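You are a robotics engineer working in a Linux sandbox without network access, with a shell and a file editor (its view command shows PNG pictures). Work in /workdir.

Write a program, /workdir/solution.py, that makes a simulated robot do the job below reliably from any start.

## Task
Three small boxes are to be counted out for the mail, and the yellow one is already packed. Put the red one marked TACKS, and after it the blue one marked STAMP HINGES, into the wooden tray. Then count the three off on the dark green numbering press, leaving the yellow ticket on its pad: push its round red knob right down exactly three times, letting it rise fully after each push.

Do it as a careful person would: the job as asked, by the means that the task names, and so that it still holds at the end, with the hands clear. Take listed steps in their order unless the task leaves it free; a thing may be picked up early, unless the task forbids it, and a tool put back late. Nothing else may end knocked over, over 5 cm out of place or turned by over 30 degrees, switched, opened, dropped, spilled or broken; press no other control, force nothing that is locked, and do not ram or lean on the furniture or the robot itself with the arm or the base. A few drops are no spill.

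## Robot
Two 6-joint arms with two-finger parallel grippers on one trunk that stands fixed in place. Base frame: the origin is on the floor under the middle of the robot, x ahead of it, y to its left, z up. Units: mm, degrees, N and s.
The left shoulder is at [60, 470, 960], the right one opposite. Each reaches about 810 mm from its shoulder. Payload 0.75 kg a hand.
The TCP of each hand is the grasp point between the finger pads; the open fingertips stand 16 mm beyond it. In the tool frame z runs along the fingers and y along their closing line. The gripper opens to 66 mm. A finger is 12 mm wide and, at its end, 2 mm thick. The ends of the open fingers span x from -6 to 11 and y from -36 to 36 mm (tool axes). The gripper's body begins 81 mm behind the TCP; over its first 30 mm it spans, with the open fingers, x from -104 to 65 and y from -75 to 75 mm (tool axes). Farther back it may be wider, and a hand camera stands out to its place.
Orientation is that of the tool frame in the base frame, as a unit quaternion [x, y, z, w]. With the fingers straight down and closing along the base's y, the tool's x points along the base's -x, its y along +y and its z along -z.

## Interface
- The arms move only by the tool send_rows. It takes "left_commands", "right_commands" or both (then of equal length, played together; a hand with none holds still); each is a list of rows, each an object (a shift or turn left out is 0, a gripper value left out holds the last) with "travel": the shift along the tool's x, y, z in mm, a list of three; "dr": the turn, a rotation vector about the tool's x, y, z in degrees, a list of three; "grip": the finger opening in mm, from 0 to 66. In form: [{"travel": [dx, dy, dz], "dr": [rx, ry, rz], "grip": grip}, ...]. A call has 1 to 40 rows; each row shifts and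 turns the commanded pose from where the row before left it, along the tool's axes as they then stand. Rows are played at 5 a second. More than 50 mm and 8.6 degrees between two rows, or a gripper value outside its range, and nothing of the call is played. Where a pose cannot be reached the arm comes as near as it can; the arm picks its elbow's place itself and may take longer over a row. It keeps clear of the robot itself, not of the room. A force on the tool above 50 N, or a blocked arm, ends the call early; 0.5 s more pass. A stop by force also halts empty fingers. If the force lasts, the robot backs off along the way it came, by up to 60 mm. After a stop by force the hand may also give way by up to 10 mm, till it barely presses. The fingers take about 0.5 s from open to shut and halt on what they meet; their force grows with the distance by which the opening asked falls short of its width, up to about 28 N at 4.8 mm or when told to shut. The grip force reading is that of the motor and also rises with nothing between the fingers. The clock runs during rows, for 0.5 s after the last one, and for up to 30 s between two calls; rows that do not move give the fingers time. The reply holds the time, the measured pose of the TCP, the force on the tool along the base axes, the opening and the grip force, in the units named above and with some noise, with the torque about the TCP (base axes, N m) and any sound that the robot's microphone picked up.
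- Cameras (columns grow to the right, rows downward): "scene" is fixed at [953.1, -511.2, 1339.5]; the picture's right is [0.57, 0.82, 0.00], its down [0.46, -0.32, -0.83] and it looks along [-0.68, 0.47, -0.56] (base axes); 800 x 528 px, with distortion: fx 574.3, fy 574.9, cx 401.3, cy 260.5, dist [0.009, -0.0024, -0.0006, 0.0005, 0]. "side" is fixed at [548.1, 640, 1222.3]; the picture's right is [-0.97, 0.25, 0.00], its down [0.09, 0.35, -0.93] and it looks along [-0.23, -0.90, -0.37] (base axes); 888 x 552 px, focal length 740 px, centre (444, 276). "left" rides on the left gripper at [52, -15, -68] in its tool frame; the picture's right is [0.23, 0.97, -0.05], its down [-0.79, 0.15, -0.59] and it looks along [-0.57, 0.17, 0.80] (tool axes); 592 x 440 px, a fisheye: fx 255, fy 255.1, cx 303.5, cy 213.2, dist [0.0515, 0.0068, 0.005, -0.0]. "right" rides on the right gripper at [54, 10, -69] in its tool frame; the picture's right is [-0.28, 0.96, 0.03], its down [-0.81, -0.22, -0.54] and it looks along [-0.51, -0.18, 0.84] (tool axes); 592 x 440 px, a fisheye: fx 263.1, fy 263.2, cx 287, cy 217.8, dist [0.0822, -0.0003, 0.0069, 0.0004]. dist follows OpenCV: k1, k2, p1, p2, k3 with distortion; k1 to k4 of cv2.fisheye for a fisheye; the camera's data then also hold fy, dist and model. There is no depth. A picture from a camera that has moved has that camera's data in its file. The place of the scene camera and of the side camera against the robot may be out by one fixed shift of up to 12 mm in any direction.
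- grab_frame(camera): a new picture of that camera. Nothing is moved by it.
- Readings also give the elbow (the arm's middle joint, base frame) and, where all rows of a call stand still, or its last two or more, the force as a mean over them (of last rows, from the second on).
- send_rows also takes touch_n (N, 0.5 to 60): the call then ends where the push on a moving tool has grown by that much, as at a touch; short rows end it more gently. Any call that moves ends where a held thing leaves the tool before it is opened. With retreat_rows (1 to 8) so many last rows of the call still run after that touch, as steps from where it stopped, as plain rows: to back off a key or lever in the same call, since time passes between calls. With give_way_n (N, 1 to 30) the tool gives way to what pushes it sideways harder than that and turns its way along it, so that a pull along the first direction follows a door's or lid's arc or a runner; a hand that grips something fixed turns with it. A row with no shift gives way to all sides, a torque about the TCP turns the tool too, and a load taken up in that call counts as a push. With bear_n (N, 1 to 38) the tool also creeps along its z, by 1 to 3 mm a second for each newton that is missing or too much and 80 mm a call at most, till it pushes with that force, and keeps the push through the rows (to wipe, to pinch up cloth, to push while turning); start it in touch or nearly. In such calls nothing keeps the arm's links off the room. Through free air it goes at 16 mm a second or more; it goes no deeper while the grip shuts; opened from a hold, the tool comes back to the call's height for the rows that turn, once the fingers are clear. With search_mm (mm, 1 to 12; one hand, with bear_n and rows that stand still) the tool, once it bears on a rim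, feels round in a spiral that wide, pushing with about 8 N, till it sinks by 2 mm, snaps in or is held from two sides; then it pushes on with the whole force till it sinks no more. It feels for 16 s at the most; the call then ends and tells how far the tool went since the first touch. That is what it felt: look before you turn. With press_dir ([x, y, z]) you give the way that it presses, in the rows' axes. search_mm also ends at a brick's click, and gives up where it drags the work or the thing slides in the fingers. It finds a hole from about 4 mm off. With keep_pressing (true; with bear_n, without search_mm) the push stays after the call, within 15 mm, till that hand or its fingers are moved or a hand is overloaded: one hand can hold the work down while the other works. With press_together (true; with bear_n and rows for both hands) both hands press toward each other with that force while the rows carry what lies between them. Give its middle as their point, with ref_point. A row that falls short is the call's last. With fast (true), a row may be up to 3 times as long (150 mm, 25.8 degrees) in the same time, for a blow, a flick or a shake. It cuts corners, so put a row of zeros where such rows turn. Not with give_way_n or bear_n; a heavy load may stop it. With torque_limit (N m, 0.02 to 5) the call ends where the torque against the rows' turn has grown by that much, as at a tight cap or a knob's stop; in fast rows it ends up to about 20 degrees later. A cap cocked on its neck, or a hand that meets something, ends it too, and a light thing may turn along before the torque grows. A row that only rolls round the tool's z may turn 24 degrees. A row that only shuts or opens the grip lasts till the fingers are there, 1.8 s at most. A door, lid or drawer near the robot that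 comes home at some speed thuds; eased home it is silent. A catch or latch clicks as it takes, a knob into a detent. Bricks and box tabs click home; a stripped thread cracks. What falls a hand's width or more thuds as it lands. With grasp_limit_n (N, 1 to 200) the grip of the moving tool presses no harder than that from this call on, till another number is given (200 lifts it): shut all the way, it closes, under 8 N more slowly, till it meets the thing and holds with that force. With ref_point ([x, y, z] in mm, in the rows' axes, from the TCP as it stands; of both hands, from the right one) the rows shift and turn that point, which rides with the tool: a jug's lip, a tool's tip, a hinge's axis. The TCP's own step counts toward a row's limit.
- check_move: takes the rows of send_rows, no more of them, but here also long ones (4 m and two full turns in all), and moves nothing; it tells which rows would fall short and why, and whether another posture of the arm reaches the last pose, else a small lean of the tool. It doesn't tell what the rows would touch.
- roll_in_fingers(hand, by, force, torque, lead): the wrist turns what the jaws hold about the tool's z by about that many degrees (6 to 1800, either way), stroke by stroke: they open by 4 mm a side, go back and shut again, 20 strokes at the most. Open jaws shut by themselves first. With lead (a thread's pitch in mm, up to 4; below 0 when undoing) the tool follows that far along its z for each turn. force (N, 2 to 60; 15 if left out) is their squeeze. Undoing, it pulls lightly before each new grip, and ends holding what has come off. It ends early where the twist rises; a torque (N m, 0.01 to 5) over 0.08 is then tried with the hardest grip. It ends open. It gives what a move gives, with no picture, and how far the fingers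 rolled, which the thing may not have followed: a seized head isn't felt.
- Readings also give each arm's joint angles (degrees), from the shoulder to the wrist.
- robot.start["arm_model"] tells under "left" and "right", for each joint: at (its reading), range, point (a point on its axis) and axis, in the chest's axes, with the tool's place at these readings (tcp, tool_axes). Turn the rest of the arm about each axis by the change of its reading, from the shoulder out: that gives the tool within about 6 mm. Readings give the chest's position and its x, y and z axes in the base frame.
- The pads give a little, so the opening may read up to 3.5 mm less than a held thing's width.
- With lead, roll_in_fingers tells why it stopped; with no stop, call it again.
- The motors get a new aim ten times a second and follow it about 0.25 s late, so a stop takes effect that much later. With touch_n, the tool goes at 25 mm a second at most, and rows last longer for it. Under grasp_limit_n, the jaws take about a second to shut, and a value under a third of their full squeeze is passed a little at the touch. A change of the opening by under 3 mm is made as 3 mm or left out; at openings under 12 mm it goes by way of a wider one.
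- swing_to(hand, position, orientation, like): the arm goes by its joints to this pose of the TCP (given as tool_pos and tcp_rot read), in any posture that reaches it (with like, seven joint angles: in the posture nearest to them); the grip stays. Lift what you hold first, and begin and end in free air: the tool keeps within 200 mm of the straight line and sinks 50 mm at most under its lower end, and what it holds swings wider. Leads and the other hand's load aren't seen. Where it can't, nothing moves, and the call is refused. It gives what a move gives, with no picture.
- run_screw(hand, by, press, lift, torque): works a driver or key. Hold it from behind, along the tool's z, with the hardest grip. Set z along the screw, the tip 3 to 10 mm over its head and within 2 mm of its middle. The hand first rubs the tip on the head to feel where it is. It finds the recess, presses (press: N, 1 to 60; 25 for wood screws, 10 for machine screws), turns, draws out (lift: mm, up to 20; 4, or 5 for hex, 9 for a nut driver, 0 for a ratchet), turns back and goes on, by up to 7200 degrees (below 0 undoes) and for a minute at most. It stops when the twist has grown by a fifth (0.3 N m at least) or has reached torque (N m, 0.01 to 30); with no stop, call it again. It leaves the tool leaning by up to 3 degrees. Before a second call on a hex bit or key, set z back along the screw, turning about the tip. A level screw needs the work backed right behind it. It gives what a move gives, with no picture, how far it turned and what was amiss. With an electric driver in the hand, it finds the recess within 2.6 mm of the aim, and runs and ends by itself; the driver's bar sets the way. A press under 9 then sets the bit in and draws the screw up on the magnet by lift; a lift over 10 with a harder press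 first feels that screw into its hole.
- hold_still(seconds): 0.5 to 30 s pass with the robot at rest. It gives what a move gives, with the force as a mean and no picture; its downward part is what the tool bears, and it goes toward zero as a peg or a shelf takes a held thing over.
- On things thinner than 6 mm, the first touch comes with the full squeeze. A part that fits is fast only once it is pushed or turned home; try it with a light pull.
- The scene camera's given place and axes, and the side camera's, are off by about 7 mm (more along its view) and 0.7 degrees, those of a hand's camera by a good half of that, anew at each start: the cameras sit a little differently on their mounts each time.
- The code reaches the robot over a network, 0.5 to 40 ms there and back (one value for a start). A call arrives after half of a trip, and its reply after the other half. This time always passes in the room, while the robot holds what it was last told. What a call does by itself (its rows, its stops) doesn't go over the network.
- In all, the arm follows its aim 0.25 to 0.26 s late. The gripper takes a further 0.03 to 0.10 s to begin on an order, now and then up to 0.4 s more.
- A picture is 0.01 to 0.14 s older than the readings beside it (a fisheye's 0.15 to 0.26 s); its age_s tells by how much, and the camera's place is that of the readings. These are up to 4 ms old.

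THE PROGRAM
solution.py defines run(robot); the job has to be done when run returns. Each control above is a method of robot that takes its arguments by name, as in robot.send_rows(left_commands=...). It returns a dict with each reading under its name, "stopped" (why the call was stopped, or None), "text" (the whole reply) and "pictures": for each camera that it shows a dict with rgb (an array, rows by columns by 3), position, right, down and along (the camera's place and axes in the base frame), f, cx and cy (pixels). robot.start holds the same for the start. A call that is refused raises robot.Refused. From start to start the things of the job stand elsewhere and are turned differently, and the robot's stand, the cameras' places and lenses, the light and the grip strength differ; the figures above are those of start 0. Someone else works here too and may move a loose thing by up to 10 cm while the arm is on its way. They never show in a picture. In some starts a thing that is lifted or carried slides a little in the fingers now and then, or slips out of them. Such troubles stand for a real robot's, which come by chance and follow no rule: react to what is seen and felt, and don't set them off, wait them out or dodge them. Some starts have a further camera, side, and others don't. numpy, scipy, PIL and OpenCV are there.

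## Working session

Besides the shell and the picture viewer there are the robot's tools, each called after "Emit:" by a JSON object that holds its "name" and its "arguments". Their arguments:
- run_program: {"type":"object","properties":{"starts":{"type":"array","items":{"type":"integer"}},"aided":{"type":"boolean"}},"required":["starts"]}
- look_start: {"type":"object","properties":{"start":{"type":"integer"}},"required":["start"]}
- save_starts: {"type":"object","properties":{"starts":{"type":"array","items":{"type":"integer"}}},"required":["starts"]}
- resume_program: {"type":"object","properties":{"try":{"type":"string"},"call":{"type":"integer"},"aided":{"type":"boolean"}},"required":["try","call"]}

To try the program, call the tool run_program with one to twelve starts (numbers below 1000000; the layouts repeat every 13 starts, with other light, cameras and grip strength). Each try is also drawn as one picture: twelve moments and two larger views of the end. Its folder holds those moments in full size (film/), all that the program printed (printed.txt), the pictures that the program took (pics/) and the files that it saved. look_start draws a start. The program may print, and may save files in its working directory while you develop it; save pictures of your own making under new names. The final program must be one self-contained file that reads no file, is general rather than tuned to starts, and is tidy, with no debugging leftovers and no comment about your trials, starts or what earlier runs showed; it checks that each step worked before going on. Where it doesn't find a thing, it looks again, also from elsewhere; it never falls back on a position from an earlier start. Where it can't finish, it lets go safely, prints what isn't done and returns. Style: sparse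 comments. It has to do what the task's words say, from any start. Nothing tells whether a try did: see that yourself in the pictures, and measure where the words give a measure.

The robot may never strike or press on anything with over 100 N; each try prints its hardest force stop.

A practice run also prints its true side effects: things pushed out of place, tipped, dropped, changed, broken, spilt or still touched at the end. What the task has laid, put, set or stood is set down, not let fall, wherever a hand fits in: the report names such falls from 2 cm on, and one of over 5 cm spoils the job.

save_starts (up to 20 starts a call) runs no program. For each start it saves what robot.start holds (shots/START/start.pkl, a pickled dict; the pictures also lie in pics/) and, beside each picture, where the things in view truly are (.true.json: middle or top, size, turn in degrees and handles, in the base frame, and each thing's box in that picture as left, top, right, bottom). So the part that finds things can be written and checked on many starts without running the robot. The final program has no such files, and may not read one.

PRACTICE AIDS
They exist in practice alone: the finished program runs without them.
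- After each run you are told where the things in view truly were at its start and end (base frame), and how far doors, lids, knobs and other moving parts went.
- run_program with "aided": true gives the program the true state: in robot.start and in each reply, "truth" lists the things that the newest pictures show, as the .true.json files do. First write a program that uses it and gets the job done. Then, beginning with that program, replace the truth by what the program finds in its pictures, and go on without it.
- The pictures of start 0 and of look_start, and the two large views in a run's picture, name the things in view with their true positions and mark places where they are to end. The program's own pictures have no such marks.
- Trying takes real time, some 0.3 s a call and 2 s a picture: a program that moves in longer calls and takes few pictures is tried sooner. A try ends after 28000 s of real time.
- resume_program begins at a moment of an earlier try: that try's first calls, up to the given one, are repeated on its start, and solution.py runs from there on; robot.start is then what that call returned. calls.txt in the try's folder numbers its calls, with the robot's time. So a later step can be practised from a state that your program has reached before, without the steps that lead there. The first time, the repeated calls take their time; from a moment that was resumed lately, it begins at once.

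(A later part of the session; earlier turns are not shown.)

Emit:
{"name": "run_program", "arguments": {"starts": [1001,1002,1003,1004,1005,1006,1007,1008,1009,1010,1011,1012]}}

```text
start 1001: the program ran to its end; ended at 213 s after 240 calls; force stops 0; side effects: none; picture: runs/020_start1001/film.png
truly, at the start (base frame, mm): supply box middle [392.0, -358.0, 744.0], turned -36.0 degrees; outgoing mail tray top [468.0, -169.0, 730.0], turned 173.0 degrees; supply box middle [540.0, -369.0, 744.0], turned 80.0 degrees; numbering press knob middle [505.0, 105.0, 801.0], turned to -0.0 degrees (shut 0.0, open 18.0); lot ticket middle [476.0, 101.0, 739.0], turned -174.0 degrees; supply box middle [525.0, -81.0, 748.0], turned 173.0 degrees; numbering press middle [509.0, 105.0, 769.0], turned -84.0 degrees; outgoing mail tray middle [468.0, -169.0, 744.0], turned 173.0 degrees
truly, at the end (base frame, mm): supply box middle [506.0, -141.0, 748.0], turned -6.0 degrees; outgoing mail tray top [469.0, -166.0, 730.0], turned 173.0 degrees; supply box middle [439.0, -199.0, 748.0], turned -7.0 degrees; numbering press knob middle [510.0, 98.0, 801.0], turned to -0.0 degrees (shut 0.0, open 18.0); outgoing mail tray middle [469.0, -166.0, 744.0], turned 173.0 degrees; bookplate card middle [595.0, 392.0, 727.0], turned -114.0 degrees
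truly, parts that move: numbering press knob turns from 0 (shut) to 18 (open) degrees: -0 at the start, -0 to 16.8 on the way, -0 at the end; desk right top drawer slides from 0 (shut) to 360 (open) mm: 0 at the start, 0 to 0 on the way, 0 at the end; desk right second drawer slides from 0 (shut) to 360 (open) mm: 47.5 at the start, 47.5 to 47.5 on the way, 47.5 at the end; postal scale tare key slides from 0 (shut) to 3 (open) mm: -0 at the start, -0 to -0 on the way, -0 at the end
red box: it is no longer under the hand
push 1: at its stop 19 mm down
push 2: at its stop 19 mm down
push 3: at its stop 19 mm down
Done: both boxes packed and the knob pushed three times.

start 1002: the program ran to its end; ended at 166 s after 194 calls; force stops 0; side effects: none; picture: runs/020_start1002/film.png
truly, at the start (base frame, mm): supply box middle [324.0, -172.0, 741.0], turned -95.0 degrees; outgoing mail tray top [502.0, 16.0, 727.0], turned -165.0 degrees; supply box middle [629.0, -237.0, 741.0], turned -3.0 degrees; numbering press knob middle [498.0, 266.0, 798.0], turned to -0.0 degrees (shut 0.0, open 18.0); supply box middle [521.0, 120.0, 745.0], turned -165.0 degrees; outgoing mail tray middle [502.0, 16.0, 741.0], turned -165.0 degrees; lot ticket middle [468.0, 263.0, 736.0], turned -174.0 degrees; numbering press middle [501.0, 267.0, 766.0], turned -84.0 degrees; receipt card middle [644.0, 189.0, 724.0], turned -87.0 degrees
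truly, at the end (base frame, mm): supply box middle [534.0, -32.0, 745.0], turned -135.0 degrees; outgoing mail tray top [503.0, 16.0, 727.0], turned -165.0 degrees; supply box middle [479.0, 39.0, 745.0], turned 61.0 degrees; numbering press knob middle [498.0, 266.0, 798.0], turned to -0.0 degrees (shut 0.0, open 18.0); lot ticket middle [469.0, 263.0, 736.0], turned -174.0 degrees; numbering press middle [501.0, 267.0, 766.0], turned -84.0 degrees
truly, parts that move: numbering press knob turns from 0 (shut) to 18 (open) degrees: -0 at the start, -0 to 16.8 on the way, -0 at the end; desk right top drawer slides from 0 (shut) to 360 (open) mm: 0 at the start, 0 to 0 on the way, 0 at the end; desk right second drawer slides from 0 (shut) to 360 (open) mm: 0 at the start, 0 to 0 on the way, 0 at the end; postal scale tare key slides from 0 (shut) to 3 (open) mm: -0 at the start, -0 to -0 on the way, -0 at the end; postage printer print key slides from 0 (shut) to 3 (open) mm: -0 at the start, -0 to -0 on the way, -0 at the end
push 1: at its stop 18 mm down
push 2: at its stop 19 mm down
push 3: at its stop 19 mm down
Done: both boxes packed and the knob pushed three times.

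start 1003: the program ran to its end; ended at 182 s after 210 calls; force stops 0; side effects: none; picture: runs/020_start1003/film.png
truly, at the start (base frame, mm): supply box middle [342.0, -356.0, 742.0], turned 146.0 degrees; outgoing mail tray top [423.0, -128.0, 728.0], turned -166.0 degrees; supply box middle [569.0, -387.0, 742.0], turned 95.0 degrees; numbering press knob middle [476.0, 146.0, 800.0], turned to -0.0 degrees (shut 0.0, open 18.0); supply box middle [445.0, -25.0, 746.0], turned -166.0 degrees; lot ticket middle [451.0, 131.0, 737.0], turned -149.0 degrees; outgoing mail tray middle [423.0, -128.0, 742.0], turned -166.0 degrees; numbering press middle [479.0, 148.0, 767.0], turned -59.0 degrees
truly, at the end (base frame, mm): supply box middle [405.0, -104.0, 746.0], turned -153.0 degrees; outgoing mail tray top [423.0, -128.0, 728.0], turned -166.0 degrees; supply box middle [464.0, -162.0, 746.0], turned 27.0 degrees; numbering press knob middle [477.0, 146.0, 800.0], turned to -0.0 degrees (shut 0.0, open 18.0); bookplate card middle [585.0, 404.0, 725.0], turned -70.0 degrees; outgoing mail tray middle [423.0, -128.0, 742.0], turned -166.0 degrees; lot ticket middle [451.0, 131.0, 737.0], turned -149.0 degrees; numbering press middle [480.0, 148.0, 767.0], turned -59.0 degrees
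truly, parts that move: numbering press knob turns from 0 (shut) to 18 (open) degrees: -0 at the start, -0 to 16.8 on the way, -0 at the end; desk right top drawer slides from 0 (shut) to 360 (open) mm: 0 at the start, 0 to 0 on the way, 0 at the end; desk right second drawer slides from 0 (shut) to 360 (open) mm: 0 at the start, 0 to 0 on the way, 0 at the end; postal scale tare key slides from 0 (shut) to 3 (open) mm: -0 at the start, -0 to -0 on the way, -0 at the end; postage printer print key slides from 0 (shut) to 3 (open) mm: -0 at the start, -0 to -0 on the way, -0 at the end
push 1: at its stop 18 mm down
push 2: at its stop 18 mm down
push 3: at its stop 17 mm down
Done: both boxes packed and the knob pushed three times.

start 1004: the program ran to its end; ended at 174 s after 201 calls; force stops 0; side effects: none; picture: runs/020_start1004/film.png
truly, at the start (base frame, mm): supply box middle [348.0, -383.0, 745.0], turned -121.0 degrees; outgoing mail tray top [433.0, -163.0, 732.0], turned -166.0 degrees; supply box middle [595.0, -327.0, 745.0], turned -9.0 degrees; numbering press knob middle [473.0, 102.0, 803.0], turned to -0.0 degrees (shut 0.0, open 18.0); supply box middle [454.0, -60.0, 749.0], turned -166.0 degrees; lot ticket middle [443.0, 103.0, 741.0], turned 178.0 degrees; numbering press middle [477.0, 102.0, 771.0], turned -92.0 degrees; outgoing mail tray middle [433.0, -163.0, 745.0], turned -166.0 degrees; receipt card middle [651.0, -5.0, 729.0], turned -108.0 degrees
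truly, at the end (base frame, mm): supply box middle [404.0, -132.0, 749.0], turned -165.0 degrees; outgoing mail tray top [433.0, -163.0, 732.0], turned -166.0 degrees; supply box middle [454.0, -206.0, 749.0], turned 15.0 degrees; numbering press knob middle [478.0, 98.0, 803.0], turned to -0.0 degrees (shut 0.0, open 18.0); outgoing mail tray middle [433.0, -163.0, 745.0], turned -166.0 degrees; bookplate card middle [596.0, 419.0, 729.0], turned -94.0 degrees
truly, parts that move: numbering press knob turns from 0 (shut) to 18 (open) degrees: -0 at the start, -0 to 16.8 on the way, -0 at the end; desk right top drawer slides from 0 (shut) to 360 (open) mm: 0 at the start, 0 to 0 on the way, 0 at the end; postal scale tare key slides from 0 (shut) to 3 (open) mm: -0 at the start, -0 to -0 on the way, -0 at the end; desk right second drawer slides from 0 (shut) to 360 (open) mm: 0 at the start, 0 to 0 on the way, 0 at the end; postage printer print key slides from 0 (shut) to 3 (open) mm: -0 at the start, -0 to -0 on the way, -0 at the end
push 1: at its stop 17 mm down
push 2: at its stop 18 mm down
push 3: at its stop 18 mm down
Done: both boxes packed and the knob pushed three times.

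start 1005: the program ran to its end; ended at 187 s after 214 calls; force stops 0; side effects: none; picture: runs/020_start1005/film.png
truly, at the start (base frame, mm): supply box middle [386.0, -344.0, 756.0], turned 39.0 degrees; outgoing mail tray top [415.0, -105.0, 742.0], turned -172.0 degrees; supply box middle [501.0, -308.0, 756.0], turned -68.0 degrees; numbering press knob middle [435.0, 157.0, 813.0], turned to -0.0 degrees (shut 0.0, open 18.0); supply box middle [446.0, -5.0, 760.0], turned -172.0 degrees; lot ticket middle [406.0, 156.0, 751.0], turned -178.0 degrees; numbering press middle [439.0, 157.0, 781.0], turned -88.0 degrees; outgoing mail tray middle [415.0, -105.0, 756.0], turned -172.0 degrees; receipt card middle [571.0, 48.0, 739.0], turned -91.0 degrees; boxed video tape middle [663.0, -400.0, 833.0], turned -111.0 degrees; small parcel middle [649.0, 241.0, 768.0], turned -89.0 degrees; ink pad middle [615.0, -151.0, 745.0], turned -61.0 degrees; boxed video tape middle [726.0, -87.0, 833.0], turned 99.0 degrees
truly, at the end (base frame, mm): supply box middle [402.0, -83.0, 760.0], turned 9.0 degrees; outgoing mail tray top [415.0, -105.0, 742.0], turned -172.0 degrees; supply box middle [458.0, -163.0, 760.0], turned 9.0 degrees; numbering press knob middle [436.0, 157.0, 813.0], turned to -0.0 degrees (shut 0.0, open 18.0); bookplate card middle [518.0, 444.0, 739.0], turned -148.0 degrees; lot ticket middle [406.0, 156.0, 751.0], turned -178.0 degrees; numbering press middle [439.0, 157.0, 781.0], turned -88.0 degrees; boxed video tape middle [663.0, -400.0, 833.0], turned -111.0 degrees; outgoing mail tray middle [415.0, -105.0, 756.0], turned -172.0 degrees
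truly, parts that move: numbering press knob turns from 0 (shut) to 18 (open) degrees: -0 at the start, -0 to 16.8 on the way, -0 at the end; desk right top drawer slides from 0 (shut) to 360 (open) mm: 34.2 at the start, 34.2 to 34.2 on the way, 34.2 at the end; desk right second drawer slides from 0 (shut) to 360 (open) mm: 0 at the start, 0 to 0 on the way, 0 at the end
push 1: at its stop 19 mm down
push 2: at its stop 19 mm down
push 3: at its stop 19 mm down
Done: both boxes packed and the knob pushed three times.

start 1006: the program ran to its end; ended at 194 s after 221 calls; force stops 0; side effects: none; picture: runs/020_start1006/film.png
truly, at the start (base frame, mm): supply box middle [639.0, -257.0, 739.0], turned -81.0 degrees; outgoing mail tray top [460.0, -96.0, 726.0], turned 179.0 degrees; supply box middle [499.0, -349.0, 739.0], turned -72.0 degrees; numbering press knob middle [466.0, 178.0, 797.0], turned to -0.0 degrees (shut 0.0, open 18.0); lot ticket middle [439.0, 166.0, 735.0], turned -156.0 degrees; supply box middle [507.0, -2.0, 743.0], turned 179.0 degrees; numbering press middle [470.0, 179.0, 765.0], turned -66.0 degrees; outgoing mail tray middle [460.0, -96.0, 739.0], turned 179.0 degrees; receipt card middle [629.0, 80.0, 723.0], turned -88.0 degrees
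truly, at the end (base frame, mm): supply box middle [442.0, -58.0, 743.0], turned -76.0 degrees; outgoing mail tray top [460.0, -96.0, 726.0], turned 179.0 degrees; supply box middle [484.0, -148.0, 743.0], turned -2.0 degrees; numbering press knob middle [470.0, 172.0, 797.0], turned to -0.0 degrees (shut 0.0, open 18.0); bookplate card middle [558.0, 440.0, 723.0], turned -67.0 degrees; lot ticket middle [443.0, 160.0, 735.0], turned -156.0 degrees; numbering press middle [474.0, 173.0, 765.0], turned -66.0 degrees
truly, parts that move: numbering press knob turns from 0 (shut) to 18 (open) degrees: -0 at the start, -0 to 16.8 on the way, -0 at the end; desk right top drawer slides from 0 (shut) to 360 (open) mm: 0 at the start, 0 to 0 on the way, 0 at the end; postage printer print key slides from 0 (shut) to 3 (open) mm: -0 at the start, -0 to -0 on the way, -0 at the end; postal scale tare key slides from 0 (shut) to 3 (open) mm: -0 at the start, -0 to -0 on the way, -0 at the end; desk right second drawer slides from 0 (shut) to 360 (open) mm: 37.4 at the start, 37.4 to 37.4 on the way, 37.4 at the end
push 1: at its stop 19 mm down
push 2: at its stop 19 mm down
push 3: at its stop 19 mm down
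Done: both boxes packed and the knob pushed three times.

start 1007: the program ran to its end; ended at 199 s after 228 calls; force stops 0; side effects: none; picture: runs/020_start1007/film.png
truly, at the start (base frame, mm): supply box middle [425.0, -307.0, 740.0], turned -161.0 degrees; outgoing mail tray top [385.0, -26.0, 726.0], turned -180.0 degrees; supply box middle [310.0, -364.0, 740.0], turned 150.0 degrees; numbering press knob middle [411.0, 203.0, 797.0], turned to -0.0 degrees (shut 0.0, open 18.0); outgoing mail tray middle [385.0, -26.0, 740.0], turned -180.0 degrees; supply box middle [429.0, 69.0, 744.0], turned -180.0 degrees; lot ticket middle [381.0, 205.0, 735.0], turned 178.0 degrees; numbering press middle [414.0, 203.0, 765.0], turned -92.0 degrees; receipt card middle [570.0, 79.0, 723.0], turned -69.0 degrees; ink pad middle [591.0, -98.0, 729.0], turned -126.0 degrees; book middle [653.0, -305.0, 840.0], turned -150.0 degrees
truly, at the end (base frame, mm): supply box middle [371.0, -4.0, 744.0], turned -178.0 degrees; outgoing mail tray top [385.0, -26.0, 726.0], turned -180.0 degrees; supply box middle [412.0, -91.0, 744.0], turned -179.0 degrees; numbering press knob middle [414.0, 198.0, 797.0], turned to -0.0 degrees (shut 0.0, open 18.0); lot ticket middle [385.0, 199.0, 735.0], turned 178.0 degrees; numbering press middle [418.0, 198.0, 765.0], turned -92.0 degrees; bookplate card middle [538.0, 464.0, 723.0], turned -65.0 degrees; book middle [653.0, -305.0, 840.0], turned -150.0 degrees; small parcel middle [614.0, 273.0, 752.0], turned -106.0 degrees
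truly, parts that move: numbering press knob turns from 0 (shut) to 18 (open) degrees: -0 at the start, -0 to 16.8 on the way, -0 at the end; desk right top drawer slides from 0 (shut) to 360 (open) mm: 0 at the start, 0 to 0 on the way, 0 at the end; desk right second drawer slides from 0 (shut) to 360 (open) mm: 31.9 at the start, 31.9 to 31.9 on the way, 31.9 at the end; postal scale tare key slides from 0 (shut) to 3 (open) mm: -0 at the start, -0 to -0 on the way, -0 at the end
blue box: it is no longer under the hand
push 1: at its stop 19 mm down
push 2: at its stop 19 mm down
push 3: at its stop 19 mm down
Done: both boxes packed and the knob pushed three times.

start 1008: the program ran to its end; ended at 181 s after 203 calls; force stops 0; side effects: none; picture: runs/020_start1008/film.png
truly, at the start (base frame, mm): supply box middle [336.0, -98.0, 739.0], turned 90.0 degrees; outgoing mail tray top [467.0, 37.0, 725.0], turned -174.0 degrees; supply box middle [423.0, -226.0, 739.0], turned -73.0 degrees; numbering press knob middle [498.0, 285.0, 796.0], turned to -0.0 degrees (shut 0.0, open 18.0); outgoing mail tray middle [467.0, 37.0, 739.0], turned -174.0 degrees; supply box middle [501.0, 137.0, 743.0], turned -174.0 degrees; lot ticket middle [469.0, 279.0, 734.0], turned -168.0 degrees
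truly, at the end (base frame, mm): supply box middle [493.0, 1.0, 743.0], turned 37.0 degrees; outgoing mail tray top [467.0, 37.0, 725.0], turned -174.0 degrees; supply box middle [435.0, 74.0, 743.0], turned -114.0 degrees; numbering press knob middle [498.0, 284.0, 796.0], turned to -0.0 degrees (shut 0.0, open 18.0); lot ticket middle [470.0, 278.0, 734.0], turned -168.0 degrees; numbering press middle [502.0, 285.0, 764.0], turned -78.0 degrees
truly, parts that move: numbering press knob turns from 0 (shut) to 18 (open) degrees: -0 at the start, -0 to 16.8 on the way, -0 at the end; desk right top drawer slides from 0 (shut) to 360 (open) mm: 0 at the start, 0 to 0 on the way, 0 at the end; desk right second drawer slides from 0 (shut) to 360 (open) mm: 0 at the start, 0 to 0 on the way, 0 at the end; postal scale tare key slides from 0 (shut) to 3 (open) mm: -0 at the start, -0 to -0 on the way, -0 at the end
push 1: at its stop 19 mm down
push 2: at its stop 20 mm down
push 3: at its stop 19 mm down
Done: both boxes packed and the knob pushed three times.

start 1009: the program ran to its end; ended at 195 s after 226 calls; force stops 0; side effects: none; picture: runs/020_start1009/film.png
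truly, at the start (base frame, mm): supply box middle [634.0, -307.0, 750.0], turned 173.0 degrees; outgoing mail tray top [471.0, -75.0, 737.0], turned 175.0 degrees; supply box middle [441.0, -365.0, 750.0], turned 146.0 degrees; numbering press knob middle [534.0, 163.0, 808.0], turned to -0.0 degrees (shut 0.0, open 18.0); supply box middle [525.0, 15.0, 754.0], turned 175.0 degrees; outgoing mail tray middle [471.0, -75.0, 750.0], turned 175.0 degrees; lot ticket middle [504.0, 165.0, 745.0], turned 176.0 degrees; numbering press middle [537.0, 163.0, 776.0], turned -94.0 degrees; receipt card middle [661.0, 48.0, 733.0], turned -94.0 degrees
truly, at the end (base frame, mm): supply box middle [453.0, -64.0, 754.0], turned -141.0 degrees; outgoing mail tray top [471.0, -75.0, 737.0], turned 175.0 degrees; supply box middle [499.0, -152.0, 754.0], turned 174.0 degrees; numbering press knob middle [539.0, 158.0, 808.0], turned to -0.0 degrees (shut 0.0, open 18.0); cassette case middle [583.0, 362.0, 787.0], turned -94.0 degrees; lot ticket middle [510.0, 160.0, 745.0], turned 176.0 degrees
truly, parts that move: numbering press knob turns from 0 (shut) to 18 (open) degrees: -0 at the start, -0 to 16.8 on the way, -0 at the end; desk right top drawer slides from 0 (shut) to 360 (open) mm: 0 at the start, 0 to 0 on the way, 0 at the end; postage printer print key slides from 0 (shut) to 3 (open) mm: -0 at the start, -0 to -0 on the way, -0 at the end; postal scale tare key slides from 0 (shut) to 3 (open) mm: -0 at the start, -0 to -0 on the way, -0 at the end; desk right second drawer slides from 0 (shut) to 360 (open) mm: 0 at the start, 0 to 0 on the way, 0 at the end
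push 1: at its stop 20 mm down
push 2: at its stop 20 mm down
push 3: at its stop 20 mm down
Done: both boxes packed and the knob pushed three times.

start 1010: the program ran to its end; ended at 174 s after 199 calls; force stops 0; side effects: none; picture: runs/020_start1010/film.png
truly, at the start (base frame, mm): supply box middle [320.0, -290.0, 751.0], turned -28.0 degrees; outgoing mail tray top [441.0, -102.0, 738.0], turned 177.0 degrees; supply box middle [571.0, -301.0, 751.0], turned 138.0 degrees; numbering press knob middle [442.0, 149.0, 809.0], turned to -0.0 degrees (shut 0.0, open 18.0); lot ticket middle [413.0, 155.0, 747.0], turned 169.0 degrees; numbering press middle [446.0, 148.0, 777.0], turned -101.0 degrees; supply box middle [491.0, -9.0, 755.0], turned 177.0 degrees; outgoing mail tray middle [441.0, -102.0, 751.0], turned 177.0 degrees; receipt card middle [629.0, 41.0, 735.0], turned -85.0 degrees; small parcel middle [646.0, 247.0, 764.0], turned -48.0 degrees; ink pad middle [648.0, -141.0, 741.0], turned -75.0 degrees
truly, at the end (base frame, mm): supply box middle [433.0, -80.0, 755.0], turned 12.0 degrees; outgoing mail tray top [441.0, -102.0, 738.0], turned 177.0 degrees; supply box middle [474.0, -151.0, 755.0], turned 177.0 degrees; numbering press knob middle [444.0, 147.0, 809.0], turned to -0.0 degrees (shut 0.0, open 18.0); lot ticket middle [415.0, 152.0, 747.0], turned 169.0 degrees; bookplate card middle [574.0, 406.0, 735.0], turned -126.0 degrees; numbering press middle [448.0, 146.0, 777.0], turned -101.0 degrees
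truly, parts that move: numbering press knob turns from 0 (shut) to 18 (open) degrees: -0 at the start, -0 to 16.8 on the way, -0 at the end; desk right top drawer slides from 0 (shut) to 360 (open) mm: 0 at the start, 0 to 0 on the way, 0 at the end; postage printer print key slides from 0 (shut) to 3 (open) mm: -0 at the start, -0 to -0 on the way, -0 at the end; desk right second drawer slides from 0 (shut) to 360 (open) mm: 0 at the start, 0 to 0 on the way, 0 at the end
push 1: at its stop 19 mm down
push 2: at its stop 19 mm down
push 3: at its stop 19 mm down
Done: both boxes packed and the knob pushed three times.

start 1011: the program ran to its end; ended at 195 s after 225 calls; force stops 1, the hardest at 50 N; side effects: none; picture: runs/020_start1011/film.png
truly, at the start (base frame, mm): supply box middle [352.0, -236.0, 753.0], turned 171.0 degrees; outgoing mail tray top [442.0, -56.0, 740.0], turned 175.0 degrees; supply box middle [567.0, -338.0, 753.0], turned 80.0 degrees; numbering press knob middle [472.0, 209.0, 811.0], turned to -0.0 degrees (shut 0.0, open 18.0); outgoing mail tray middle [442.0, -56.0, 753.0], turned 175.0 degrees; supply box middle [496.0, 35.0, 757.0], turned 175.0 degrees; lot ticket middle [455.0, 184.0, 748.0], turned -126.0 degrees; numbering press middle [474.0, 212.0, 779.0], turned -36.0 degrees
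truly, at the end (base frame, mm): supply box middle [453.0, -103.0, 757.0], turned -171.0 degrees; outgoing mail tray top [442.0, -56.0, 740.0], turned 175.0 degrees; supply box middle [423.0, -12.0, 757.0], turned 98.0 degrees; numbering press knob middle [472.0, 209.0, 811.0], turned to -0.0 degrees (shut 0.0, open 18.0); numbering press middle [474.0, 212.0, 779.0], turned -36.0 degrees; bookplate card middle [540.0, 480.0, 736.0], turned -79.0 degrees; lot ticket middle [455.0, 185.0, 748.0], turned -126.0 degrees; small parcel middle [637.0, 341.0, 766.0], turned -38.0 degrees
truly, parts that move: numbering press knob turns from 0 (shut) to 18 (open) degrees: -0 at the start, -0 to 16.8 on the way, -0 at the end; desk right top drawer slides from 0 (shut) to 360 (open) mm: 0 at the start, 0 to 0 on the way, 0 at the end; desk right second drawer slides from 0 (shut) to 360 (open) mm: 0 at the start, 0 to 0 on the way, 0 at the end; postal scale tare key slides from 0 (shut) to 3 (open) mm: -0 at the start, -0 to -0 on the way, -0 at the end
press: stopped in row 1 (left hand): the force on the tool passed its limit at 50 N (the readings are from after the stop); the commanded pose is now the measured one
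push 2: at its stop 21 mm down
push 3: at its stop 21 mm down
Done: both boxes packed and the knob pushed three times.

start 1012: the program ran to its end; ended at 223 s after 234 calls; force stops 0; side effects: none; picture: runs/020_start1012/film.png
truly, at the start (base frame, mm): supply box middle [296.0, -353.0, 743.0], turned 9.0 degrees; outgoing mail tray top [351.0, -70.0, 729.0], turned -173.0 degrees; supply box middle [505.0, -276.0, 743.0], turned -1.0 degrees; numbering press knob middle [359.0, 196.0, 800.0], turned to -0.0 degrees (shut 0.0, open 18.0); supply box middle [384.0, 29.0, 747.0], turned -173.0 degrees; outgoing mail tray middle [351.0, -70.0, 743.0], turned -173.0 degrees; lot ticket middle [329.0, 195.0, 738.0], turned -178.0 degrees; numbering press middle [362.0, 196.0, 768.0], turned -88.0 degrees; receipt card middle [526.0, 91.0, 726.0], turned -62.0 degrees; ink pad middle [558.0, -82.0, 732.0], turned -50.0 degrees
truly, at the end (base frame, mm): supply box middle [323.0, -46.0, 747.0], turned 52.0 degrees; outgoing mail tray top [351.0, -69.0, 729.0], turned -173.0 degrees; supply box middle [382.0, -118.0, 747.0], turned 97.0 degrees; numbering press knob middle [359.0, 196.0, 800.0], turned to -0.0 degrees (shut 0.0, open 18.0); bookplate card middle [446.0, 496.0, 726.0], turned -61.0 degrees; lot ticket middle [329.0, 195.0, 738.0], turned -178.0 degrees; numbering press middle [363.0, 196.0, 768.0], turned -88.0 degrees; small parcel middle [558.0, 290.0, 755.0], turned -89.0 degrees
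truly, parts that move: numbering press knob turns from 0 (shut) to 18 (open) degrees: -0 at the start, -0 to 16.8 on the way, -0 at the end; desk right top drawer slides from 0 (shut) to 360 (open) mm: 47.6 at the start, 47.6 to 47.6 on the way, 47.6 at the end; postage printer print key slides from 0 (shut) to 3 (open) mm: -0 at the start, -0 to -0 on the way, -0 at the end; postal scale tare key slides from 0 (shut) to 3 (open) mm: -0 at the start, -0 to -0 on the way, -0 at the end
blue box: stopped in row 7 (right hand): the held thing left the tool; the commanded pose is now the measured one
push 1: at its stop 18 mm down
push 2: at its stop 18 mm down
push 3: at its stop 19 mm down
Done: both boxes packed and the knob pushed three times.
```

```bash
cd /workdir && ls && ls runs | tail -15 && cat runs/020_start1011/printed.txt && tail -60 runs/020_start1011/calls.txt | cut -c1-250
```

```text
build.sh
dev
pics
runs
shots
solution.py
src
start0
view
018_start131
018_start139
019_start5
020_start1001
020_start1002
020_start1003
020_start1004
020_start1005
020_start1006
020_start1007
020_start1008
020_start1009
020_start1010
020_start1011
020_start1012
press: stopped in row 1 (left hand): the force on the tool passed its limit at 50 N (the readings are from after the stop); the commanded pose is now the measured one
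push 2: at its stop 21 mm down
push 3: at its stop 21 mm down
Done: both boxes packed and the knob pushed three times.
166 146.9 s send_rows
167 147.6 s send_rows
168 148.3 s send_rows
169 149.1 s send_rows
170 149.8 s send_rows
171 150.5 s send_rows
172 151.2 s send_rows
173 152.0 s send_rows
174 152.7 s send_rows
175 153.4 s send_rows
176 154.2 s send_rows
177 155.1 s send_rows
178 156.0 s send_rows
179 156.9 s send_rows
180 157.9 s send_rows
181 158.8 s send_rows
182 159.7 s send_rows
183 160.7 s send_rows
184 161.6 s send_rows
185 162.3 s send_rows
186 163.3 s hold_still
187 163.3 s grab_frame
188 164.3 s send_rows
189 165.3 s hold_still
190 165.3 s grab_frame
191 166.2 s send_rows
192 166.9 s send_rows
193 167.7 s send_rows
194 168.4 s send_rows
195 169.1 s send_rows
196 169.8 s send_rows
197 170.6 s send_rows
198 171.5 s send_rows
199 172.2 s send_rows
200 172.9 s send_rows
201 173.7 s send_rows
202 174.4 s send_rows
203 175.1 s send_rows
204 175.9 s send_rows
205 176.6 s send_rows
206 177.3 s send_rows
207 178.0 s send_rows
208 178.8 s send_rows
209 179.5 s send_rows
210 180.4 s send_rows
211 181.3 s send_rows
212 182.3 s send_rows
213 183.2 s send_rows
214 184.1 s send_rows
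215 185.1 s send_rows
216 186.0 s send_rows
217 186.9 s send_rows
218 187.7 s send_rows
219 188.7 s hold_still
220 188.7 s grab_frame
221 189.4 s send_rows
222 190.2 s send_rows
223 191.5 s send_rows
224 192.4 s send_rows
225 194.6 s send_rows
```

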